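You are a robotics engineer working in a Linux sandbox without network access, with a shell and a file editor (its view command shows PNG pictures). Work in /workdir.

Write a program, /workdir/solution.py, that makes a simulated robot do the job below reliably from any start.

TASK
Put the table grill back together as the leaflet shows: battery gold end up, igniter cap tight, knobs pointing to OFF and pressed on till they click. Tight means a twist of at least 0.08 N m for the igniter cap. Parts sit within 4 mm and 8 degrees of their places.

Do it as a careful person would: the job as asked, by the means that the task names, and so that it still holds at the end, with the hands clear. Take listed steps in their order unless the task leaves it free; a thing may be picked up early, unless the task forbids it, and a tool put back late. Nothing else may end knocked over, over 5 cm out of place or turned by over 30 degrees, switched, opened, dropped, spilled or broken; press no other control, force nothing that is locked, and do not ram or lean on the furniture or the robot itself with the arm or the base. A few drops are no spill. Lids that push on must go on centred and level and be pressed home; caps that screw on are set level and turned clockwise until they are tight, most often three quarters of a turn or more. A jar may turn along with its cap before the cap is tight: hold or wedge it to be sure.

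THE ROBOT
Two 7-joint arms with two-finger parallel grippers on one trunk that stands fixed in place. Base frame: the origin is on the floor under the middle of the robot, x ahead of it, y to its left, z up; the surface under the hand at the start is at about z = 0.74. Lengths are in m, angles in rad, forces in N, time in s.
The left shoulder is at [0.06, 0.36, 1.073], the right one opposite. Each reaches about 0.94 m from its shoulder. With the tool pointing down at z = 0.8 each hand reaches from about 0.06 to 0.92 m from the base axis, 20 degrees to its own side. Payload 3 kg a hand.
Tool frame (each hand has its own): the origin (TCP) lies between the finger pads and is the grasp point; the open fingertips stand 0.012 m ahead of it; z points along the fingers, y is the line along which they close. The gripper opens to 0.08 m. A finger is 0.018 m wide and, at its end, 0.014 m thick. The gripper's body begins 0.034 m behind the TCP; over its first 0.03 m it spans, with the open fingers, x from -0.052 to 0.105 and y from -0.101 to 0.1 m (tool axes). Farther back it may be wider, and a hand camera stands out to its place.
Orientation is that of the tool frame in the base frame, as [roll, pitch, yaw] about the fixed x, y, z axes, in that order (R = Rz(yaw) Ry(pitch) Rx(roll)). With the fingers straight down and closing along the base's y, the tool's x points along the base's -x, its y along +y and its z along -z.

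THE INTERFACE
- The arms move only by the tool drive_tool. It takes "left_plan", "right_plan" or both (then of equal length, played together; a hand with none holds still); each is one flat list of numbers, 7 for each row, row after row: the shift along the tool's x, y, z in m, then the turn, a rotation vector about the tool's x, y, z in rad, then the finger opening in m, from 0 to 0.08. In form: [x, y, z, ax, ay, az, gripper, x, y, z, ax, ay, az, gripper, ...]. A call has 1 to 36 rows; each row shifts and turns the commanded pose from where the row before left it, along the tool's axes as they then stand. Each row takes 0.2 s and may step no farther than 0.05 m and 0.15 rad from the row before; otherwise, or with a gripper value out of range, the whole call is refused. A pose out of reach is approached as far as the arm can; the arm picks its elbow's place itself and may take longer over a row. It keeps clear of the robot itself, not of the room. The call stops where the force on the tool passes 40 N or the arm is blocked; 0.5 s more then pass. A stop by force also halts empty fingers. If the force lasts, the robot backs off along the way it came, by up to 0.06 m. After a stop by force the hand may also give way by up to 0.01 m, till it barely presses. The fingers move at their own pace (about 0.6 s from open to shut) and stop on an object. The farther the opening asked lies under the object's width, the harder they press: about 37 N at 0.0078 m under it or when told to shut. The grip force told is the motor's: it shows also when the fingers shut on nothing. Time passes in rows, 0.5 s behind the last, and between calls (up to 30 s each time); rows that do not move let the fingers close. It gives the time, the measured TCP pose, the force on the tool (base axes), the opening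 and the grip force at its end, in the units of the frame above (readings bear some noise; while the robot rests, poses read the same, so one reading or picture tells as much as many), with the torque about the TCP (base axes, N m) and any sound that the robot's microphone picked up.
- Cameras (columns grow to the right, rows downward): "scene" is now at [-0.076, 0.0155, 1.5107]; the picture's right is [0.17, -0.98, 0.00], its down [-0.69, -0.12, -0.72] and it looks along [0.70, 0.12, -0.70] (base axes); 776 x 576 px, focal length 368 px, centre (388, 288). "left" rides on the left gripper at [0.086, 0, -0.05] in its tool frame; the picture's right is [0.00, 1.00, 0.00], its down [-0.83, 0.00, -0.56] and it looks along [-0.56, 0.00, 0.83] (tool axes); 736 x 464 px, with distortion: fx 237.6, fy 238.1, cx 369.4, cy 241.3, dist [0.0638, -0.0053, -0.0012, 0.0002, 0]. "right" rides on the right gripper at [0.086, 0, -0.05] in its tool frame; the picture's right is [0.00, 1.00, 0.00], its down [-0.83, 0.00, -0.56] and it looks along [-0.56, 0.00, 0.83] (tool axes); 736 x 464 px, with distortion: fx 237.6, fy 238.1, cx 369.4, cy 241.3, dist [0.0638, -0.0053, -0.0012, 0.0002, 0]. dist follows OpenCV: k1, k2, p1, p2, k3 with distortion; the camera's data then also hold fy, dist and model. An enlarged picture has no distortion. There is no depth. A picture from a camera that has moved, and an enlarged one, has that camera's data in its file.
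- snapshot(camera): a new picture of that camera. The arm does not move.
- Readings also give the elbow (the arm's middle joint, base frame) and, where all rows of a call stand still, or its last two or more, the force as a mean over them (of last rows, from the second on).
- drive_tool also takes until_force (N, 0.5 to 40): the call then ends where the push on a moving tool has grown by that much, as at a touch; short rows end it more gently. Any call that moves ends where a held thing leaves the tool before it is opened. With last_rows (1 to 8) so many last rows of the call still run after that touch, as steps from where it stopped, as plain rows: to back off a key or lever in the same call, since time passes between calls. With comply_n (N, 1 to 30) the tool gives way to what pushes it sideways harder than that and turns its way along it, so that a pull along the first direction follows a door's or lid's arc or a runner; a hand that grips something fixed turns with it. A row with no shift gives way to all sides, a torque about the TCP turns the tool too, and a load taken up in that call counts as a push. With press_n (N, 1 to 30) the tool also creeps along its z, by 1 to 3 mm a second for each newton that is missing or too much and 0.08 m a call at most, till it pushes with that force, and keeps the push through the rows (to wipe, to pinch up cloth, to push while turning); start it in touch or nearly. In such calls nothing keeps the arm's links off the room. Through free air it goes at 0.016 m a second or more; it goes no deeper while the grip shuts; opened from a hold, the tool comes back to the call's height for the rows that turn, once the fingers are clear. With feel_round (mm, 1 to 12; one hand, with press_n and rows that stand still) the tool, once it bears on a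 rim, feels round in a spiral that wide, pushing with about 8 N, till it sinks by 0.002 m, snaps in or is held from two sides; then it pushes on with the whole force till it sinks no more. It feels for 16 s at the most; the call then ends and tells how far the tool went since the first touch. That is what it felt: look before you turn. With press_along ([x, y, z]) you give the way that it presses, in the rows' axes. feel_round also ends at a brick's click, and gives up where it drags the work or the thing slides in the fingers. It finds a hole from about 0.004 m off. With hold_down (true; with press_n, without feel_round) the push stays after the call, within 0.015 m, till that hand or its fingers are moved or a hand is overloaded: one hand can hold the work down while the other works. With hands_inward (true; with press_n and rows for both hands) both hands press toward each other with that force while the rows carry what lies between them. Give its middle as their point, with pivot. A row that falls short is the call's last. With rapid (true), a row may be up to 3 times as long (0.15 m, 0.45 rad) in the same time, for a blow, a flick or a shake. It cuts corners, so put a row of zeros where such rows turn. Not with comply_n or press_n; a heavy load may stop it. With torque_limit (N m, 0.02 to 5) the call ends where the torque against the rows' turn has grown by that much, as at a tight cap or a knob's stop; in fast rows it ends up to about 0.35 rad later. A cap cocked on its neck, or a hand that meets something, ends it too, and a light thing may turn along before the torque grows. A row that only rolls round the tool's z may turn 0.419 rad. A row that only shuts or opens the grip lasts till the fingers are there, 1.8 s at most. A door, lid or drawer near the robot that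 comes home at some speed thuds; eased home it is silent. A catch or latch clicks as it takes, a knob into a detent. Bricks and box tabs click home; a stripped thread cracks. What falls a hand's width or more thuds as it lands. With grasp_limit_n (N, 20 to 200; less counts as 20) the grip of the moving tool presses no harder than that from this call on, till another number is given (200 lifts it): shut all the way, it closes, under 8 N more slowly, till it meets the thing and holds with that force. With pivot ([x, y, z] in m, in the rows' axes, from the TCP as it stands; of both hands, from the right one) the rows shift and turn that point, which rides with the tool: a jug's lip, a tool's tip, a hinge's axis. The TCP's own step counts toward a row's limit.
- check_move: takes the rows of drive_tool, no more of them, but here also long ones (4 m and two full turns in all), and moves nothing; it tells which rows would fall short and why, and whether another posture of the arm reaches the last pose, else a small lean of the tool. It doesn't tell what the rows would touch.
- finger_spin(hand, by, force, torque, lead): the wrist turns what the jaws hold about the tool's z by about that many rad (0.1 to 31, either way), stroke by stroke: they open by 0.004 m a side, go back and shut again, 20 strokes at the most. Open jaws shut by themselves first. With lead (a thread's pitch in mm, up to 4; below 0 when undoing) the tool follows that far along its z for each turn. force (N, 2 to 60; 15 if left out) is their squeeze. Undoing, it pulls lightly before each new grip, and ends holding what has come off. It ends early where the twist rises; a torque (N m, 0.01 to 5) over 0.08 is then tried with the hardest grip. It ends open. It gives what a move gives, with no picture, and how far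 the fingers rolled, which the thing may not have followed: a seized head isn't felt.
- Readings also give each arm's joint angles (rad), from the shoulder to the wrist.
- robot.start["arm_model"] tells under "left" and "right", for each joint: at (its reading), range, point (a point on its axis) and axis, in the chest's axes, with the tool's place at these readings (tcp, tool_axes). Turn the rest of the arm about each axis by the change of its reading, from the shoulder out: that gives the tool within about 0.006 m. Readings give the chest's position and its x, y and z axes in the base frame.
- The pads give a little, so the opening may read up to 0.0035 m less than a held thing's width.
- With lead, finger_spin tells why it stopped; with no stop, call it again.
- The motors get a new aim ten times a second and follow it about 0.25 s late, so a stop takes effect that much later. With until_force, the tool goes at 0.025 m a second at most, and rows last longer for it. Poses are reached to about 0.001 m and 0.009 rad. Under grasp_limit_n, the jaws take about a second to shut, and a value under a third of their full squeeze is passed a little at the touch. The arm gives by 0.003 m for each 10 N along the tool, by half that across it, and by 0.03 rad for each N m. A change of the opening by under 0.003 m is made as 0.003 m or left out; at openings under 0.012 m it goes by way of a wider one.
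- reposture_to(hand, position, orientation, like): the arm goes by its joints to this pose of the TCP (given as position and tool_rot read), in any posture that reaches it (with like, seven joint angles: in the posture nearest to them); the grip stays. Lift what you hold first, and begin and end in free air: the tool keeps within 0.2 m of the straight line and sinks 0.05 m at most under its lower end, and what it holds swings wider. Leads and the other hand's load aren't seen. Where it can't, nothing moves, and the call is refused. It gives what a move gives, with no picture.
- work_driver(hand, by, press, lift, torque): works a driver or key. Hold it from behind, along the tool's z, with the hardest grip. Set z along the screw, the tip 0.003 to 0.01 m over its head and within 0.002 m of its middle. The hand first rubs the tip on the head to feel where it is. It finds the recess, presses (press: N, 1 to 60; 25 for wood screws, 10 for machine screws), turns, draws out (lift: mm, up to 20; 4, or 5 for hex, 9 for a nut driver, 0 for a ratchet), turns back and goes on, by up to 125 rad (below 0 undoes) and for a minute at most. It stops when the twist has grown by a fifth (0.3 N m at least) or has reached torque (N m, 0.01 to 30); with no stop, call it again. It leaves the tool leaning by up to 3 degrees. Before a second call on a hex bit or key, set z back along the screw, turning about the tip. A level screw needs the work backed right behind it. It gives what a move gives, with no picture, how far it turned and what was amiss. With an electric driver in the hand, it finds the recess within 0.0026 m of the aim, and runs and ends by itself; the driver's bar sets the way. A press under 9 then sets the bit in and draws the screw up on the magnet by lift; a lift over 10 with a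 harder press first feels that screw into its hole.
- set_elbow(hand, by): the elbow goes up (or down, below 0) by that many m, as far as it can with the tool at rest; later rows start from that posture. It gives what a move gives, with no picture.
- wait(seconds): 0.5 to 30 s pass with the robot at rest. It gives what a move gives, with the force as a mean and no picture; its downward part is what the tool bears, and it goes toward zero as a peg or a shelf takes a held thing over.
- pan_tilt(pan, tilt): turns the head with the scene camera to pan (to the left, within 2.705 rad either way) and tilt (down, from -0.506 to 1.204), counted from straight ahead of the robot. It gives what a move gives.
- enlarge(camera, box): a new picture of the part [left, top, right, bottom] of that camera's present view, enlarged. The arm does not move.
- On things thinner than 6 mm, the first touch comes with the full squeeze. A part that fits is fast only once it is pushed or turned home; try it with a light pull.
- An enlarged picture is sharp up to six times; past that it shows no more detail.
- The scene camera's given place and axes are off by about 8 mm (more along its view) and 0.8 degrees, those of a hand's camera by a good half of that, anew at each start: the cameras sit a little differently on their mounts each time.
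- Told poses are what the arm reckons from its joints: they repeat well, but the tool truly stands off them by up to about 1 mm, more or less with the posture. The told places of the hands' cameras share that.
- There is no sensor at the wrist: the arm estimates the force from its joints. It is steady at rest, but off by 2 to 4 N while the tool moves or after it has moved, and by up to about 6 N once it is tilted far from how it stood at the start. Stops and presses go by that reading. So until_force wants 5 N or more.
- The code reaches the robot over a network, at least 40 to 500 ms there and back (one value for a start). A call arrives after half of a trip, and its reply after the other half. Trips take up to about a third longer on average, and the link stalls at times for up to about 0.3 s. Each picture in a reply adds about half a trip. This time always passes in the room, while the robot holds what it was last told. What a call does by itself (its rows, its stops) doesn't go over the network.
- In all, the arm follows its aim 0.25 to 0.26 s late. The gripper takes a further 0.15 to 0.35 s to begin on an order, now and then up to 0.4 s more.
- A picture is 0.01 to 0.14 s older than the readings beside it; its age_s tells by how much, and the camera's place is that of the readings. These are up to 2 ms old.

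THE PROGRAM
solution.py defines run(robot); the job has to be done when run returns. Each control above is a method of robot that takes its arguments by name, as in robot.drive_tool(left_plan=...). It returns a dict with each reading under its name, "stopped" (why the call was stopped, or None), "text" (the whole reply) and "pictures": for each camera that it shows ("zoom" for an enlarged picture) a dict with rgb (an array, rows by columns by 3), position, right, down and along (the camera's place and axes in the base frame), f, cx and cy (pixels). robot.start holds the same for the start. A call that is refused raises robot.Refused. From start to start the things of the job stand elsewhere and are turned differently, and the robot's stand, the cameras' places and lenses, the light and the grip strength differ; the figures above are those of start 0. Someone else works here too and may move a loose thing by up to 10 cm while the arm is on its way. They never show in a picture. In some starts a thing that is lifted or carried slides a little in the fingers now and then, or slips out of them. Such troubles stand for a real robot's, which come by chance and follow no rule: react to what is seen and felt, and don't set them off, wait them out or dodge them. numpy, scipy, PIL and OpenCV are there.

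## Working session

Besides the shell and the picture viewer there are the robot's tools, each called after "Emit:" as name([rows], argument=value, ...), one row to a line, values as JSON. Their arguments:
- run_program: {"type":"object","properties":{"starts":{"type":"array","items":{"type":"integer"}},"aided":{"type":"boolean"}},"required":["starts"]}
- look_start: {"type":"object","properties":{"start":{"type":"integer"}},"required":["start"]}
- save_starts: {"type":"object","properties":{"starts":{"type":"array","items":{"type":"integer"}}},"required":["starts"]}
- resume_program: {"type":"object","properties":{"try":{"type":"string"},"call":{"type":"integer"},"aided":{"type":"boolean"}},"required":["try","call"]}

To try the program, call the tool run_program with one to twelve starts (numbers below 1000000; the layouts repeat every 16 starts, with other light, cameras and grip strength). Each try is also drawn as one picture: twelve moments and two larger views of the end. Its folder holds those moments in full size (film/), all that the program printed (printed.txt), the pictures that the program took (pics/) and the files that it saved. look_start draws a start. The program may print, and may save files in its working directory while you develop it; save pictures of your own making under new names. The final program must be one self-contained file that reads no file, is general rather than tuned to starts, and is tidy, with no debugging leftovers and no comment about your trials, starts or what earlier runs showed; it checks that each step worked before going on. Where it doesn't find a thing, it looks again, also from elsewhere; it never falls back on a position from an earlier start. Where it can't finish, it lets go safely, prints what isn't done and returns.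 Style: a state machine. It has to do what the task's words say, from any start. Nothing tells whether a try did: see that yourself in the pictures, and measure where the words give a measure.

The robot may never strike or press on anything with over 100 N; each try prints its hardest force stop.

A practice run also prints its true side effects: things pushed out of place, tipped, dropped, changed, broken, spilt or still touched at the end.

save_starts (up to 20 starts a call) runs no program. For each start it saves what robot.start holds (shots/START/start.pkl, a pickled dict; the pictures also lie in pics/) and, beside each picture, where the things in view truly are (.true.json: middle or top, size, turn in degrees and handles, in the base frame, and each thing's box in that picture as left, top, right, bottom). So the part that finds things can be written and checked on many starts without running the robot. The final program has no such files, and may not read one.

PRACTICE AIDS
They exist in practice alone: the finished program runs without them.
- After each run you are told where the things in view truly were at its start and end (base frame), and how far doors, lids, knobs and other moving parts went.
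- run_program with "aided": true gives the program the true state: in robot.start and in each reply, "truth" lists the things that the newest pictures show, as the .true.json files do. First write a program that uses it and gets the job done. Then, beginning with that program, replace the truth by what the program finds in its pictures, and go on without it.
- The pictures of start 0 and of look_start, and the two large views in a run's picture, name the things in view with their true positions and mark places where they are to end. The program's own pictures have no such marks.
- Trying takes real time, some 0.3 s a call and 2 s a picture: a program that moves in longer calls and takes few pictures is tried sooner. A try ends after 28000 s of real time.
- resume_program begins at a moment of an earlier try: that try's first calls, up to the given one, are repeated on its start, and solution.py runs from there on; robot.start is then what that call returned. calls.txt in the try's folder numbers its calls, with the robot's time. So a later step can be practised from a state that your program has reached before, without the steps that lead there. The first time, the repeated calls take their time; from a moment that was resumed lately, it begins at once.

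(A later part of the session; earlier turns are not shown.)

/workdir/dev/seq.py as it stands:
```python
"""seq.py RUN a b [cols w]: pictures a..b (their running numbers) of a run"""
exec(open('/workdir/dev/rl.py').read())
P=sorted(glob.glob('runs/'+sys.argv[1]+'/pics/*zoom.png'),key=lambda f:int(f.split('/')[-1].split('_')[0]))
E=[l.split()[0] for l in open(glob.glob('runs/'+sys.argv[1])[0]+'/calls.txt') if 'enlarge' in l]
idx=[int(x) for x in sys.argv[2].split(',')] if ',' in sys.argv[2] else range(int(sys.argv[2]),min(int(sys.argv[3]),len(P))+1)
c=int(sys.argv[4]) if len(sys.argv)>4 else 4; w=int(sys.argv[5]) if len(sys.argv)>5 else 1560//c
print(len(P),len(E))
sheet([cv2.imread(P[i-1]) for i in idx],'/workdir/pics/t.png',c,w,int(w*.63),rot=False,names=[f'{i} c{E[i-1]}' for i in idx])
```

```bash
cd /workdir; cat dev/fr.py dev/rl.py; cat src/35_finder.py src/45_rummage.py
```

```text
"""views of a final run, with mounts and things from a dev run of the same start"""
exec(open('/workdir/dev/rl.py').read())
class FH:
    def correct(s,v,e): v.pose=shifted(v.pose,*e)
def fview(d,n,st,opening=30):
    f=sorted(glob.glob(f'/workdir/runs/{d}/pics/*zoom.png'),key=lambda f:int(f.split('/')[-1].split('_')[0]))[n-1]
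    v=load(f)
    if v.told[2,3]>1.4: return load(f,st['mounts']['scene'])
    h=HAND; v=load(f,st['mounts'][h]); v.hand=FH()
    B=np.eye(4); B[:3,:3]=Rotation.from_matrix(np.array([[0,1,0],[-.829,0,-.559],[-.559,0,.829]]).T).as_matrix(); B[:3,3]=HAND_EYE
    v.blockers=[(hand_shape(opening),v.told@inv(B))]; return v
def drawn(v,things):
    im=np.ascontiguousarray(v.rgb[...,::-1])
    for t in things:
        for p in v.project(apply(t.pose,Trace(v,t.kind.shape,t.pose).points)): cv2.circle(im,tuple(np.int32(p+.5)),0,(0,255,255) if t.kind.then else (0,255,0),-1)
    return im
exec(open('/workdir/dev/lib.py').read())
KINDS={NAME(k):k for k in ALL}
def SH(n): return KINDS[n].shape if n in KINDS else hand_shape(n)
class Run:
    def __init__(s,name):
        s.d=glob.glob(f'/workdir/runs/{name}')[0]; s.name=s.d.split('/')[-1]; x=pickle.load(open(s.d+'/dev.pkl','rb')); s.fits=x['fits']; s.states=x['states']; s.pics=sorted(glob.glob(s.d+'/pics/*zoom.png'),key=lambda f:int(f.split('/')[-1].split('_')[0]))
    def view(s,n,mount=np.eye(4)): return load(s.pics[n-1],mount)
    def case(s,i):
        f=s.fits[i]; vs=[]
        for n,m,bl in f.get('views') or [(f['pic'],f['mount'],[])]:
            vs.append(s.view(n,m)); vs[-1].blockers=[(SH(a),b) for a,b in bl]
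        return vs,SH(f['shape']),f,[(SH(a),b) for a,b in f['blockers']]
    def refit(s,i,**k):
        v,sh,f,bl=s.case(i); f={**f,**k}; return fit(v,sh,f['guess'],f['spans'],f['slack'],bl,f['pivot'])
    def draw(s,i,pose=None,crop=True):
        v,sh,f,bl=s.case(i); return overlay(v[-1],sh,f['pose'] if pose is None else pose,bl,crop=crop,gain=1.2)
def load_state(R,i):
    s=R.states[i]; return [Thing(KINDS[k],p) for k,p in s['things']],s['outline']
def gs(g):
    h, r, l = Rotation.from_matrix(g.pose[:3, :3] @ FINGERS_DOWN).as_euler("ZXY", degrees=True); return f"h{h:.0f} l{-l:.0f} x{g.pose[0,3]*1e3:.0f} o{g.opening*1e3:.0f} c{g.cost:.1f}"
def show(m):
    if not m: return str(m)
    def d(st):
        T = st.pose @ m.grip.pose; h, r, l = Rotation.from_matrix(T[:3, :3] @ FINGERS_DOWN).as_euler("ZXY", degrees=True); return f"({T[0,3]:.3f},{T[1,3]:.3f} h{h:.0f} c{st.cost:.1f})"
    return f"{NAME(m.thing.kind)} {m.hand[0]} {gs(m.grip)} {d(m.pick)}->{d(m.place)} {'SEAT' if m.place.seat else 'RAKE' if m.place.raked else 'TURN' if m.place.turned else 'RELAY'}"


# ---------------------------------------------------------------- spotting things by their colours

# Logarithms of red / green, green / blue and green, less those of the table: the mean and the spread.
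HUES = np.array([[[0.00, 0.00, -0.05], [0.08, 0.05, 0.45]],  # TABLE
                 [[-0.42, -0.13, 0.45], [0.08, 0.05, 0.42]],  # STEEL
                 [[-0.36, -0.01, 0.60], [0.07, 0.04, 0.35]],  # BEIGE
                 [[-0.60, -0.35, -0.45], [0.12, 0.07, 0.35]],  # BLUE
                 [[-0.33, -0.14, -0.85], [0.16, 0.06, 0.30]],  # BLACK
                 [[-0.05, 0.78, -0.10], [0.22, 0.20, 0.50]],  # GOLD
                 [[0.57, -0.07, -0.40], [0.18, 0.08, 0.35]],  # RED
                 [[-0.85, 0.22, -0.30], [0.20, 0.10, 0.35]],  # GREEN
                 [[-0.17, 0.22, 0.00], [0.08, 0.06, 0.35]]], np.float32)  # WOOD
# How a thing may lie: flat on the table, or else leaning on something or on top of it
FLAT = [frame()]
PROPPED = [frame([0, 0, 0.02])] + [frame(**{axis: angle}) for axis in ("pitch", "roll") for angle in (0.5, -0.5)]


def hues_of(rgb):
    tone = np.log(rgb.astype(np.float32) + 12)
    return np.dstack([tone[..., 0] - tone[..., 1], tone[..., 1] - tone[..., 2], tone[..., 1]])


def sunlit(rgb, hues, least):
    """Patches, of some pixels at least, where the table is so bright that its red is cut off."""
    red, green, _ = cv2.split(np.int16(rgb))
    labels = ndimage.label((red > 0.9 * GLARE) & (red - green > 18) & (np.abs(hues[..., 1]) < 0.17))[0]
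    return (labels > 0) & (np.bincount(labels.ravel()) > least)[labels]


def table_outline(view):
    """The corners of the table's top, or None: an oblong of its size, redder just inside than just outside."""
    cell, rim, middle = 0.005, 4, view.ground(view.size / 2, TABLE_Z)[0]
    redness = hues_of(view.rgb) @ [1, -0.7, 0]
    redness = np.float32(np.maximum(redness, np.percentile(redness, 35)))
    top = np.pad(np.ones(np.rint(2 * TABLE_SHAPE.high[:2] / cell).astype(int) + [5, 0], np.float32), rim)
    band = top - cv2.blur(top, (2 * rim + 1,) * 2, borderType=cv2.BORDER_CONSTANT)
    grid, guesses = np.mgrid[-0.7:0.9:cell, -1.1:1.1:cell, :1][..., 0].transpose(1, 2, 0), []
    for yaw in np.arange(-25, 26) * DEG:
        places = apply(frame(middle, yaw), grid)
        plan = cv2.remap(redness, np.float32(view.project(places)), None, cv2.INTER_LINEAR,
                         borderMode=cv2.BORDER_REPLICATE)
        _, score, _, (column, row) = cv2.minMaxLoc(cv2.filter2D(plan, -1, band))
        guesses.append((score, frame(places[row, column] + [0.012, 0, 0], yaw)))
    pose = max(guesses, key=lambda guess: guess[0])[1]
    support = fit([view], TABLE_SHAPE, pose, [0.02, 0.02, 0.02, 0, 0, 0.02], [0, 0, 0, 0.02, 0.02, 0])[1]
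    LOG.append(f"table {support:.2f}")  #DEV
    return np.float32(apply(pose, TABLE_SHAPE.corners[4:])[:, :2]) if support > 0.5 else None


class Chart:
    """A reduced copy of a view, with the odds of each colour at each pixel, and the unexplained part of the table."""

    def __init__(self, view, outline, zoom=0.5):
        self.view, self.zoom, self.scale = view, zoom, zoom * view.scale(view.ground(view.size / 2, TABLE_Z)[0])
        rgb = cv2.resize(view.rgb, None, fx=zoom, fy=zoom, interpolation=cv2.INTER_AREA)
        hues = hues_of(rgb)
        places = self.ground(np.indices(hues.shape[:2])[::-1].reshape(2, -1).T, TABLE_Z)[:, :2]
        shares = (places - outline[0]) @ inv(outline[[1, 3]] - outline[0])
        self.open = np.float32((np.abs(shares - 0.5) < 0.5).all(1).reshape(hues.shape[:2]))
        samples = hues[self.open >= self.open.max()]
        redness = samples[:, 0] - samples[:, 1]
        hues -= np.median(samples[redness > np.percentile(redness, 85) - 0.15], axis=0)
        odds = np.array([(1 + (((hues - mean) / spread) ** 2).sum(2) / 6) ** -5 for mean, spread in HUES])
        odds[TABLE, sunlit(rgb, hues, (0.07 * self.scale) ** 2)] = 5
        self.odds = odds / (odds.sum(0) + 2e-5)
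        self.odds[BEIGE, rgb[..., 1] > GLARE] = 1 - self.odds[TABLE, rgb[..., 1] > GLARE]

    def project(self, points):
        return (self.view.project(points) + 0.5) * self.zoom - 0.5

    def ground(self, pixels, z):
        return self.view.ground((np.asarray(pixels) + 0.5) / self.zoom - 0.5, z)

    def paint(self, canvas, shape, pose, corner=(0, 0)):
        def ahead(points):
            return (points - eye) @ along > 0.01

        along, eye = (inv(pose) @ self.view.pose)[:3, 2:].T
        for solid in sorted(shape.solids, key=lambda solid: -np.linalg.norm(solid.middle - eye) - solid.radius):
            points = solid.corners if ahead(solid.corners).all() else solid.surface(8 * MM)[0]
            pixels = np.clip(self.project(apply(pose, points[ahead(points)])) - corner, -9999, 9999)
            if len(pixels):
                cv2.fillConvexPoly(canvas, cv2.convexHull(np.int32(8 * pixels)), solid.colour, shift=3)
        return canvas

    def cover(self, shape, pose):
        """Marks the pixels of a known thing as explained."""
        drawn = self.paint(np.zeros(self.open.shape, np.uint8), shape, pose)
        self.open[cv2.dilate(drawn, None, iterations=2) > 0] = 0

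    def match(self, shape, pose, reach):
        """Shifts a pose by up to reach (m) to where the colours agree best. Returns it with its score."""
        middle = apply(pose, shape.middle)
        scale = self.view.scale(middle) * self.zoom
        rim, reach = max(2, round(4 * MM * scale)), round(reach * scale)
        pixels = self.project(apply(pose, shape.corners))
        low, high = np.floor(pixels.min(0)).astype(int) - rim, np.ceil(pixels.max(0)).astype(int) + rim
        if (high - low > 2 * self.view.size * self.zoom).any():
            return pose, 0.0
        drawn = self.paint(np.zeros((high - low)[::-1], np.uint8), shape, pose, low)
        halo = (cv2.dilate(drawn, None, iterations=rim) > 0) & (drawn == 0)

        def under(layer, mask):
            window = cv2.warpAffine(layer * self.open, np.c_[np.eye(2), reach - low], tuple(high - low + 2 * reach))
            return cv2.matchTemplate(window, mask.astype(np.float32), cv2.TM_CCORR)

        def mean(layer, mask):
            return under(layer, mask) / (0.9 * under(1, mask) + 0.1 * mask.sum() + 1e-3)

        colours, areas = np.unique(drawn[drawn > 0], return_counts=True)
        scores = sum(share * mean(0.6 * self.odds[colour] + 0.4 * (1 - self.odds[TABLE]), drawn == colour)
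                     for colour, share in zip(colours, np.sqrt(areas) / np.sqrt(areas).sum()))
        scores -= 0.7 * mean(0.6 * self.odds[colours[areas.argmax()]] + 0.4 * (1 - self.odds[TABLE]), halo)
        _, score, _, shift = cv2.minMaxLoc(scores)
        return shifted(pose, *self.ground(self.project(middle) + shift - reach, middle[2])[0] - middle), score


def within(outline, place):
    """How far a place lies inside a polygon."""
    return cv2.pointPolygonTest(outline, (float(place[0]), float(place[1])), True)


def identify(chart, kind, pixel, blockers, spans, props, level=TABLE_Z):
    """The best pose of a kind whose spotting colour shows at a pixel: its worth, the pose, and its edges' support."""
    points, _, colours = kind.shape.surface(6 * MM)
    mark = points[colours == kind.colour]
    reach = 0.3 * np.ptp(mark, axis=0).max() + 5 * MM
    step = min(0.35, 14 * MM / np.ptp(points, axis=0).max()) if kind.shape.high[2] < 0.08 else 0.2
    sweep, matches = 2 * math.pi / kind.turns, []
    for yaw, prop in itertools.product(np.linspace(0, sweep, math.ceil(sweep / step), endpoint=False), props):
        floor = level + HOLDER_FLOOR * (kind is BATTERY) - min((points @ prop[2, :3]).min(), 0)
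        pose = frame([0, 0, floor], yaw) @ prop
        anchor = apply(pose, mark.mean(0))
        matches.append(chart.match(kind.shape, shifted(pose, *chart.ground(pixel, anchor[2])[0] - anchor), reach))
    matches.sort(key=lambda match: -match[1])
    if matches[0][1] < 0.3:
        return 0.0, None, 0.0

    def refined(guess, wide):
        view, tilt = chart.view, 0.25 * (props is PROPPED)
        shifts = np.multiply(spans, [wide, wide, 2.5 if tilt else 1])
        pose, support = fit([view], kind.shape, guess, [*shifts, tilt, tilt, step * (kind.turns <= 4)],
                            blockers=blockers)
        looks = chart.match(kind.shape, pose, 0)[1] + 0.3 * hole_vote(view, kind, pose, blockers)
        if not tilt:
            pose = frame(view.ground(view.project(pose[:3, 3]), guess[2, 3])[0], yaw_of(pose))
        return 0.7 * looks + support - 0.6 * tilt, pose, support

    results = [refined(pose, 1) for pose, score in matches[:3 + len(props)] if score > matches[0][1] - 0.12]
    best = max(results, key=lambda result: result[0])[1]
    if kind is GRATE:  # it looks much the same some bars farther on
        results += [refined(best @ frame([0, bars * BAR_PITCH * MM, 0]), 1) for bars in (-3, -2, -1, 1, 2, 3)]
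        best = max(results, key=lambda result: result[0])[1]
    results += [refined(best @ frame(yaw=yaw), 2) for yaw in ((0, math.pi) if kind.turns == 1 else (0,))]
    return max(results, key=lambda result: result[0])


def spot(chart, wanted, known, spans=(0.006, 0.006, 0)):
    """Finds things of the wanted kinds (a list with repeats) among the unexplained pixels of a chart.

    Only a hand's camera is near enough to make out parts that have tumbled.
    """
    found, wanted, view = [], list(wanted), chart.view
    for colour in (GREEN, GOLD, BLUE, WOOD, BEIGE, BLACK, STEEL):
        beds = {GOLD: (GRATE, TRAY), BLUE: (GRATE,)}.get(colour, ())  # a part that has fallen on these still stands out
        for shape, pose in bodies(thing for thing in known if thing.kind not in beds) + view.blockers:
            if colour != GREEN:
                chart.cover(shape, pose)
        untried = np.ones_like(chart.open)
        for _ in range(len(wanted) + (3 if view.hand else 6)):
            kinds = [kind for kind in dict.fromkeys(wanted + TUMBLED * bool(view.hand))
                     if kind.part in wanted and kind.colour == colour]
            if not kinds:
                break
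            size = min(min((kind.shape.high - kind.shape.low)[:2]) for kind in kinds) * chart.scale
            density = cv2.GaussianBlur(chart.odds[colour] * chart.open, (0, 0), 0.3 * size) * untried
            _, peak, _, pixel = cv2.minMaxLoc(density)
            if peak < (0.2 if view.hand else 0.12):
                break
            results, blockers = [], bodies(known + found)
            for props in (FLAT, PROPPED) if view.hand else (FLAT,):
                results += [(*identify(chart, kind, pixel, blockers, spans, props), kind) for kind in kinds]
                worth, pose, support, kind = max(results, key=lambda result: result[0])
                if not 0.6 < worth < 1.22:
                    break
            LOG.append((NAME(kind), round(peak, 2), round(worth, 2), round(support, 2), pose is not None and pose[:3, 3].round(3).tolist() + [round(tilt_of(pose) / DEG)], *([" ".join(f"{NAME(r[3])[-2:]}:{r[0]:.2f}/{r[2]:.2f}" for r in sorted(results, key=lambda r: -r[0])[:3])] if view.hand else [])))  #DEV
            if worth < 1.02 or support < 0.6:
                cv2.circle(untried, pixel, round(0.6 * size), 0, -1)
                continue
            chart.cover(kind.shape, pose)
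            if view.inside(view.project(apply(pose, kind.shape.points))).mean() > 0.9:
                found.append(Thing(kind, pose))
                found[-1].log = LOG[-1] if view.hand else LOG.pop()  #DEV
                wanted.remove(kind.part)
    return found
def NAME(k): return k.name + ("" if not k.then else " " + "-+"[int(k.rest[2, :3].sum() > 0)] + "xyz"[np.abs(k.rest[2, :3]).argmax()])  #DEV
ALL = [GRILL, LEAFLET, HOLDER, CUP, BURNER, TRAY, BRIQUETTE, GRATE, BATTERY, CAP, KNOB] + TUMBLED  #DEV
LOG=[]  #DEV


# ---------------------------------------------------------------- finding a part that has fallen on other things

WALLS = [solid for solid in GRILL_SHAPE.solids if solid.corners[:, 2].max() == GRILL_SHAPE.high[2]]
# Steps that leave a part looking much the same: by a pocket, by a bar, or round its tube
MIX_UPS = {TRAY: [frame([k * POCKET * MM, 0, 0]) for k in (1, -1)],
           GRATE: [frame([0, k * BAR_PITCH * MM, 0]) for k in (1, -1)],
           BURNER: [frame([0, 0, 0.011], roll=k * 30 * DEG) @ frame([0, 0, -0.011]) for k in range(1, 12)]}


def ways_up(part):
    return [kind for kind in [part] + TUMBLED if kind.part is part]


def lookalikes(thing):
    for step in MIX_UPS.get(thing.kind.part, []):
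        pose = thing.pose @ thing.kind.rest @ step
        yield min((Thing(kind, pose @ inv(kind.rest)) for kind in ways_up(thing.kind.part)),
                  key=lambda other: tilt_of(other.pose))


def guesses_by_rest(relief, lost):
    """Ways in which a part may have come down without tumbling: level, or tilted so that it lies lowest."""
    shape, tilts = lost.kind.shape, np.linspace(-1, 1, 11)
    shifts, rests = list(itertools.product(np.linspace(-0.096, 0.096, 9), repeat=2)), []
    for pitch, roll in sorted(itertools.product(tilts, tilts), key=np.linalg.norm):
        tilted = frame(apply(lost.pose, shape.middle), yaw_of(lost.pose), pitch, roll) @ frame(-shape.middle)
        poses = np.array([shifted(tilted, *shift) for shift in shifts])
        poses[:, 2, 3] += relief.rise(shape.surface(6 * MM), poses)[:, 0]
        rests.append(poses)
    for poses in np.swapaxes(rests, 0, 1):
        for number in {0, (poses[:, 2] @ [*shape.middle, 1]).argmin()}:
            yield Thing(lost.kind, poses[number])


def guesses_by_colour(relief, outline, lost, charts, blockers):
    """For each of a few places where the charts agree that a part's colour shows, the ways in which it may lie."""
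    places = lost.pose[:3, 3] + np.mgrid[-0.13:0.13:3 * MM, -0.13:0.13:3 * MM, :1].reshape(3, -1).T
    part, votes, floors = lost.kind.part, [], relief.heights[relief.cells(places), 1]
    places[:, 2] = floors + 0.012
    for chart in charts:
        density = cv2.GaussianBlur(chart.odds[part.colour] * chart.open, (0, 0), 6 * MM * chart.scale) ** 3
        votes.append(ndimage.map_coordinates(density, chart.project(places).T[::-1], order=1)
                     * chart.view.shows(places, blockers))
    total = sum(votes) * [within(outline, place) > 0 for place in places]
    for _ in range(3):
        best = total.argmax()
        total[np.linalg.norm((places - places[best])[:, :2], axis=1) < 0.04] = 0
        LOG.append(f"colour {places[best].round(3).tolist()} {np.array(votes)[:, best].round(1)}")  #DEV
        poses = [(kind, identify(chart, kind, chart.project(places[best]), blockers, [0.008] * 3, props, floors[best]))
                 for chart, vote in zip(charts, votes) if vote[best] > 0.15
                 for kind, props in itertools.product(ways_up(part), (FLAT, PROPPED))]
        yield [Thing(kind, pose) for kind, (_, pose, _) in poses if pose is not None]


def rummage(views, outline, lost, known, goals):
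    """Finds a lost part in several close views, at one of its goals or among the known things (the grill first)."""
    def refined(guess, shift, turn):
        kind, spans = guess.kind, [shift] * 3 + [turn, turn, 1.5 * turn]
        pose, support = fit(views, kind.shape, guess.pose, spans, blockers=blockers)
        points = apply(pose, kind.shape.surface(6 * MM)[0][::3])
        buried = (relief.overlap(points[:, None])[:, 0] > 3 * MM).mean()
        local = apply(inv(known[0].pose), points)
        walled_off = sum(wall.hides(0.85 * local + 0.15 * local.mean(0), local.mean(0)).mean() for wall in WALLS)
        shown = sum(view.shows(points, blockers).mean() for view in views)
        looks = max((chart.match(kind.shape, pose, 0)[1] for chart in charts), default=0.5)
        looks += 0.4 * np.mean([hole_vote(view, kind, pose, blockers) for view in views])
        doubt = max(buried - 0.3, 0) + 2 * walled_off + 0.3 * max(1.3 - shown, 0) + 0.04 * tilt_of(pose)
        X[pose.tobytes()] = f"s{support:.2f} b{buried:.2f} p{walled_off:.2f} v{shown:.1f} l{looks:.2f}"  #DEV
        return support + 0.5 * looks - doubt, Thing(kind, pose)

    def ranked(guesses, shift, turn, rivals=()):
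        return sorted([*rivals, *(refined(guess, shift, turn) for guess in guesses)], key=lambda result: -result[0])

    relief, blockers, colour, results = Relief(known), bodies(known), lost.kind.colour, [(0.9, None)]
    charts = [Chart(view, outline) for view in views if colour != STEEL]
    for chart in charts:
        chart.open[:] = 1
        for shape, pose in bodies(thing for thing in known if thing.kind.colour == colour) + chart.view.blockers:
            chart.cover(shape, pose)
    seated = [Thing(lost.kind.part, goal) for goal in goals if math.dist(goal[:2, 3], lost.pose[:2, 3]) < 0.05]
    groups = guesses_by_colour(relief, outline, lost, charts, blockers) if charts else [guesses_by_rest(relief, lost)]
    for guesses in itertools.chain([seated], groups):
        if rough := ranked(guesses, 0.013, 0.2):
            rough = ranked(lookalikes(rough[0][1]), 0.013, 0.2, rough)
            results = ranked([guess for _, guess in rough[:5]], 0.005, 0.06, results)
        if results[0][0] > 1.0:
            break
    worth, thing = ([r for r in results if r[1]] + [(0, None)])[0]; LOG.append(f"rummage {thing and NAME(thing.kind)} w={worth:.2f} {thing and X[thing.pose.tobytes()]} {thing and apply(thing.pose, thing.kind.shape.middle).round(3).tolist()} tilt {thing and round(tilt_of(thing.pose) / DEG)}"); X["last"] = worth, thing  #DEV
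    return results[0][1]
X = {}  #DEV
```

```bash
cd /workdir; cat src/50_robot.py; grep -n "knob" runs/044_start5145/log.txt | head -60
```

```text
# ---------------------------------------------------------------- the robot

PLAIN_POSTURE = [-0.8, 0.2, 0.0, 1.7, 0.0, 1.25, -0.8]  # of a parked arm, elbow up


class Trouble(Exception):
    """A step has not gone as it should."""


class Link:
    """The robot's controls, and its newest readings."""

    def __init__(self, robot):
        self.robot, self.readings = robot, robot.start

    def call(self, control, **arguments):
        try:
            reply = getattr(self.robot, control)(**arguments)
        except self.robot.Refused as refusal:
            raise Trouble(f"{control} was refused: {refusal}") from None
        if "left_position" in reply:
            self.readings = reply
        return reply


class Camera:
    """mount is the step from where the robot says that the camera is to where it truly is."""

    def __init__(self, link, name, carrier=frame):
        self.link, self.name, self.carrier, self.mount = link, name, carrier, np.eye(4)
        self.lens = link.robot.start["pictures"][name]
        self.bracket = inv(carrier()) @ camera_pose(self.lens)

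    def look(self, points, margin=0.0):
        """An enlarged picture of some points, with a margin (m) round them."""
        size = np.array(np.shape(self.lens["rgb"])[1::-1])
        local = apply(inv(self.carrier() @ self.bracket @ self.mount), points)
        rays = np.vstack([(local[:, :2] + shift) / np.maximum(local[:, 2:], 0.02) for shift in (margin, -margin)])
        spread = 1 + self.lens.get("dist", [0])[0] * (rays ** 2).sum(1, keepdims=True)
        pixels = np.clip(self.lens["f"] * rays * spread + [self.lens["cx"], self.lens["cy"]], 0, size)
        half = size / 2 * max(*np.ptp(pixels, axis=0) / size, 0.2)
        middle = np.clip((pixels.min(0) + pixels.max(0)) / 2, half, size - half)
        reply = self.link.call("enlarge", camera=self.name, box=[round(v) for v in (*middle - half, *middle + half)])
        return View(reply["pictures"]["zoom"], self.mount)


class Hand:
    """drift is the step from where the robot says that the tool is to where its camera last showed it to be."""

    def __init__(self, link, name):
        self.link, self.name, self.opening, self.drift = link, name, 0.08, np.zeros(3)
        self.camera = Camera(link, name, lambda: self.pose)
        self.home = tool_pose([0.5, 0.8 * SIDES[name], 1.12])

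    def reading(self, what):
        return self.link.readings[f"{self.name}_{what}"]

    @property
    def pose(self):
        return frame(self.reading("position") + self.drift, *self.reading("tool_rot")[::-1])

    @property
    def width(self):
        return self.reading("gripper_width")

    @property
    def holds(self):
        return self.opening == 0 and self.width > 1.5 * MM

    @property
    def twist(self):
        """How far the upper arm or the forearm is rolled out of the plain posture."""
        angles = self.reading("joint angles")
        return max(abs(angles[2]), 0.7 * abs(angles[4]))

    @property
    def body(self):
        return hand_shape(round(self.width / MM)), self.pose

    def look(self, points, margin=0.0):
        self.link.call("wait", seconds=0.5)
        view = self.camera.look(points, margin)
        view.hand, view.pose, view.blockers = self, shifted(view.pose, *self.drift), [self.body]
        return view

    def correct(self, view, error):
        """Notes that the hand, and so its newest view, truly stand off by so much."""
        self.drift = self.drift + error
        view.pose, view.blockers = shifted(view.pose, *error), [self.body]

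    def raise_elbow(self):
        """Keeps the elbow from sagging sideways, off the table and where the arm knows its pose best."""
        axis = unit(wrist(self.name, self.pose[None])[0] - shoulder(self.name))
        swing = np.cross(axis, self.reading("elbow") - shoulder(self.name))
        sag = np.linalg.norm(swing) - swing @ unit(np.cross(axis, [0, 0, 1]))
        if sag > 0.3 * np.linalg.norm(swing) and wrist_bend(self.name, self.pose[None])[0] > 0.1:
            self.link.call("set_elbow", hand=self.name, by=float(sag))

    def drive(self, rows, **options):
        """Plays rows, in as many calls as they need. Returns whether they ran to their end."""
        for first in range(0, len(rows), 36):
            plan = {f"{self.name}_plan": [float(value) for row in rows[first:first + 36] for value in row]}
            if self.link.call("drive_tool", **plan, **options)["stopped"]:
                return False
        return True

    def move(self, *poses, step=0.04, turn=0.14, opening=None, **options):
        """Goes straight from pose to pose. A new opening holds from the first of them on."""
        here, rows = self.pose, []
        for pose in poses:
            twist = twist_of(inv(here) @ pose)
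            count = max(1, math.ceil(max(np.divide(apart(here, pose), (step, turn)))))
            rows += [[*twist_of(inv(nudge(twist * k / count)) @ nudge(twist * (k + 1) / count)), self.opening]
                     for k in range(count)]
            here, self.opening = pose, self.opening if opening is None else opening
        return self.drive(rows, **options)

    def stay(self, rows=1, **options):
        return self.drive([[0] * 6 + [self.opening]] * rows, **options)

    def set_jaws(self, opening, **options):
        self.opening = min(opening, 0.08)
        self.stay(**options)

    def pressing(self, force):
        return {"press_n": force, "press_along": [float(value) for value in -self.pose[2, :3]]}

    def press(self, force, **options):
        """Pushes straight down. Returns whether that made something click."""
        self.stay(10, **self.pressing(force), **options)
        return any(sound in self.link.readings["text"].partition("heard:")[2] for sound in ("snap", "click"))

    def lift(self, height, step=0.015):
        return self.move(shifted(self.pose, z=height), step=step)

    def sink(self, target, near, height):
        """Comes down to a height over a pose, slowly once near, but stops at a touch. Returns whether it is down."""
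        above = shifted(target, z=max(self.pose[2, 3] - target[2, 3], near))
        if self.move(above, shifted(target, z=near), step=5 * MM, until_force=8):
            self.move(shifted(target, z=height), step=min(2 * MM, (near - height) / 5), until_force=8)
        return self.pose[2, 3] < target[2, 3] + height + 2.5 * MM

    def park(self, relief):
        """Goes out of the scene camera's view, and back into the arm's plain posture."""
        arrived = apart(self.pose, self.home)[0] < 0.03 or self.travel(self.home, relief)
        self.drift = np.zeros(3)
        if (self.twist > 0.35 or not arrived) and self.pose[2, 3] > OVER_GRILL + 0.06:
            self.link.call("reposture_to", hand=self.name, position=self.home[:3, 3].tolist(),
                           orientation=[math.pi, 0.0, math.pi], like=PLAIN_POSTURE)

    def travel(self, target, relief, opening=None, load=None):
        """Goes to a pose through free air. Returns whether it got there."""
        if not load:
            self.raise_elbow()
        poses = route(self.name, self.pose, target, max(self.width, opening or 0), relief, load)
        self.move(*poses, opening=opening)
        distance, angle = apart(self.pose, target)
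        return distance < 0.012 and angle < 0.05
93:   fit26 pic21 knob s=0.98 mm [ 3.2  0.3 -1. ] deg [0.  0.  0.8]
403:   fit91 pic68 knob s=0.99 mm [ 0.9 -0.8 -0. ] deg [ 0.   0.  -0.7]
1023:   fit225 pic146 knob s=0.94 mm [ 1.8 -0.2  0. ] deg [0.  0.  0.7]
1132:  MOVE knob r w11 l-0 r0 x0 (0.608,-0.124 h42 c0.0)->(0.623,0.120 h3 c0.1) up0  cpu 0
1136:   fit235 pic154 knob s=0.99 mm [ 1.2 -0.  -0. ] deg [ 0.   0.  -0.6]
1137:   fit236 pic154 knob s=0.96 mm [ 0.1 -0.  -0.3] deg [0. 0. 0.]
1149:   fit237 pic155 knob s=0.88 mm [-0.7 -0.2  0.8] deg [-0.1  0.4  0.2]
1165:   fit240 pic157 knob s=0.87 mm [0.5 0.2 0. ] deg [-0.  -0.1  0. ]
1168:  MOVE knob l w11 l15 r0 x-1 (0.682,-0.175 h-17 c0.6)->(0.613,0.272 h3 c0.1) up0  cpu 0
1175:   fit241 pic158 knob s=0.96 mm [ 0.5  0.3 -0.8] deg [0.  0.  0.2]
1187:  CHAOS dropped knob 11 17
1191:  TROUBLE the knob has not arrived
1203:  RUMMAGE ['colour [0.614, 0.153, 0.812] [0.6 0.5 0.8]', 'rummage knob -x w=1.04 s0.83 b0.03 p0.00 v2.9 l0.43 [0.627, 0.155, 0.816] tilt 12'] cpu 67
1217:  MOVE knob -x r w31 l11 r2 x-0 (0.622,0.158 h135 c2.6)->(0.714,-0.018 h122 c0.5) up0 RELAY cpu 3
1221:   fit248 pic169 knob -x s=0.93 mm [-0.3  1.2 -2.3] deg [-0.4 -0.2 -0.5]
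1242:   fit249 pic170 knob -x s=0.98 mm [ 0.6  3.7 -2.1] deg [ 0.3  0.4 -8.9]
1244:  MOVE knob -x r w34 l20 r0 x-8 (0.713,-0.022 h36 c0.7)->(0.731,-0.059 h-45 c0.0) up0 RELAY cpu 3
1248:   fit250 pic171 knob -x s=0.93 mm [ 0.3 -0.3  1.1] deg [ 0.2  0.5 -0.5]
1260:   fit251 pic172 knob -x s=0.94 mm [ 0.5 -0.1  0.9] deg [ 0.  -0.3  0. ]
1270:   fit252 pic173 knob -x s=0.82 mm [-1.9 -1.8 -0.4] deg [0.  0.  0.6]
1272:  MOVE knob -x r w34 l10 r0 x-5 (0.730,-0.063 h136 c0.1)->(0.708,-0.068 h-60 c0.5) up0 TURN cpu 2
1276:   fit253 pic174 knob -x s=0.66 mm [ 0.2 -0.7 -0.7] deg [0.  0.  0.1]
1289:   fit254 pic175 knob -x s=0.67 mm [ 0.8 -0.3  0.1] deg [0.3 0.4 0.1]
1290:   fit255 pic175 knob -x s=0.67 mm [ 0.8 -0.3  0.1] deg [0.3 0.4 0.1]
1291:   fit256 pic175 knob -x s=0.40 mm [16.6 -0.1  1.3] deg [ 0.6 -1.4  0.2]
1292:   fit257 pic175 knob -x s=0.41 mm [-16.6   0.5   2.1] deg [ 0.7  1.9 -0.1]
1302:   fit258 pic176 knob s=0.65 mm [ 5.5 -7.7  0.7] deg [0.  0.  5.1]
1303:   fit259 pic176 knob s=0.91 mm [ 5.4 -7.7  0.9] deg [ 0.   0.  12.1]
1305:  MOVE knob l w11 l5 r0 x0 (0.711,-0.072 h-48 c0.2)->(0.615,0.272 h-177 c0.1) up0  cpu 0
1311:   fit260 pic177 knob s=0.90 mm [ 0.3 -0.3 -1.1] deg [0.  0.  0.2]
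1323:   fit261 pic178 knob s=0.85 mm [-0.   0.1 -0.3] deg [-0.4  0.4 -0.3]
1341:   fit264 pic180 knob s=0.86 mm [-0.3  0.  -0.6] deg [ 0.2  0.1 -0. ]
```

```bash
cd /workdir; sed -n 1300,1350p runs/044_start5145/log.txt; python3 dev/seq.py 044_start5145 154,157,170,173,174,176,177,178,180 0 3 500
```

```text
     err [-0.2  0.7  0. ] [0. 0. 0.]
CHECK_SPOT after call 703
   fit258 pic176 knob s=0.65 mm [ 5.5 -7.7  0.7] deg [0.  0.  5.1]
   fit259 pic176 knob s=0.91 mm [ 5.4 -7.7  0.9] deg [ 0.   0.  12.1]
CHOOSE after call 705
  MOVE knob l w11 l5 r0 x0 (0.711,-0.072 h-48 c0.2)->(0.615,0.272 h-177 c0.1) up0  cpu 0
APPROACH after call 705
  c706 t1788 r 29  z=379.7 w=45.5 F [ 0.  -0.2 -0.1] e1.37 j3=-0.3  right joints allow a turn about the tool's z of: [2.967, -2.793]
     err [ 1.5 -0.2  0.4] [-2.  5.  2.]
  c707 t1796 l 29  z=89.0 w=22.9 F [-1.2  1.3  0.3] e1.17 j3=0.4  left joints allow a turn about the tool's z of: [3.665, -2.443]
     err [-1.5  0.5 -2.1] [ 4. -1. -0.]
   fit260 pic177 knob s=0.90 mm [ 0.3 -0.3 -1.1] deg [0.  0.  0.2]
GRASP after call 709
  c710 t1800 l 10 {'until_force': 8} z=45.0 w=22.9 F [-0.3 -0.3  1. ] e1.14 j3=0.4  left joints allow a turn about the tool's z of: [3.665, -2.443]
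     err [-0.  -0.7 -0. ] [ 3. -2. -5.]
  c711 t1804 l 10 {'until_force': 8} z=25.1 w=22.9 F [-0.5  0.2  0.7] e1.12 j3=0.4  left joints allow a turn about the tool's z of: [3.665, -2.443]
     err [ 0.2 -0.2  0.1] [-5. -2.  4.]
  c712 t1805 l 1 {'grasp_limit_n': 200} z=25.3 w=11.2 F [-0.2  0.2  1. ] e1.12 j3=0.4  left joints allow a turn about the tool's z of: [3.665, -2.443]
  c713 t1807 l 5  z=64.1 w=11.2 F [-2.1 -0.2 -0.1] e1.15 j3=0.4  left joints allow a turn about the tool's z of: [3.665, -2.443]
     err [-0.3 -0.4 -1.2] [0. 0. 0.]
CARRY after call 713
  c714 t1812 l 22  z=130.5 w=11.2 F [-0.9  0.3 -0.5] e1.30 j3=0.9  left joints allow a turn about the tool's z of: [1.396, -5.061]
     err [1.  0.8 0.5] [3. 4. 1.]
   fit261 pic178 knob s=0.85 mm [-0.   0.1 -0.3] deg [-0.4  0.4 -0.3]
AIM after call 716
   fit262 pic179 grill s=0.84 mm [0.4 0.6 0.8] deg [0.  0.  0.3]
PRESS_KNOB_ON after call 718
  c719 t1819 l 6 {'until_force': 8} z=108.1 w=11.2 F [-1.4  1.3 -0.2] e1.29 j3=0.9  left joints allow a turn about the tool's z of: [1.396, -5.585]
     err [-0.1 -0.1  0.6] [-3. -3. -6.]
  c720 t1821 l 6 {'until_force': 8} z=99.1 w=11.2 F [-1.   0.5 -1.1] e1.29 j3=0.9  left joints allow a turn about the tool's z of: [1.396, -5.585]
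     err [-0.3  0.4 -0.4] [-3. -3.  4.]
  c721 t1824 l 10 {'press_n': 8} z=88.3 w=11.2 F [-5.2  1.4  8.1] e1.28 j3=0.8  left joints allow a turn about the tool's z of: [1.396, -5.585]
  c722 t1826 l 10 {'press_n': 18} z=88.0 w=11.2 F [-8.7  1.6 18. ] e1.28 j3=0.8  left joints allow a turn about the tool's z of: [1.396, -5.585]
  c723 t1829 l 10 {'press_n': 30} z=86.8 w=11.2 F [-10.3   3.   30.1] e1.28 j3=0.8  left joints allow a turn about the tool's z of: [1.396, -5.585]
  c724 t1831 l 14 {'until_force': 8} z=86.8 w=11.2 F [-2.  -0.5 -0.5] e1.28 j3=0.8 stopped in row 2 (left hand): the force on the tool changed by as much as was asked; the commanded pose now lies on the row's line, as far along as the tool got left joints allow a turn about the tool's z of: [1.396, -5.585] | stopped in row 2 (left hand): the force on the tool changed by as much as was asked; the commanded pose now lies on the row's line, as far along as the tool got
     err [ -0.1   0.2 -40. ] [-0.  4. -2.]
  c725 t1832 l 1  z=86.8 w=17.2 F [-1.9 -0.6 -0.8] e1.28 j3=0.8  left joints allow a turn about the tool's z of: [1.396, -5.585]
  c726 t1834 l 5  z=151.9 w=17.2 F [-2.   1.1 -1.4] e1.32 j3=1.0  left joints allow a turn about the tool's z of: [1.396, -5.061]
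     err [-0.4  0.7  0.1] [0. 0. 0.]
CHECK_SEAT after call 726
   fit263 pic180 grill s=0.89 mm [ 0.1  0.1 -0.1] deg [ 0.  0. -0.]
   fit264 pic180 knob s=0.86 mm [-0.3  0.  -0.6] deg [ 0.2  0.1 -0. ]
  HOME ['aside 0.4 proud 0.6 turned 0.2'] drift [-0.5 -0.7  0.4]
CHOOSE after call 728
FINISH after call 728
  c729 t1843 l 27  z=380.3 w=17.2 F [0.2 0.1 0.5] e1.36 j3=0.6  left joints allow a turn about the tool's z of: [3.316, -2.793]
     err [ 0.3 -0.6  0.7] [4. 0. 2.]
  c730 t1845 l reposture_to {'hand': 'left'} z=379.9 w=17.2 F [-1.4  1.   0.7] e1.37 j3=-0.0  
182 182
```

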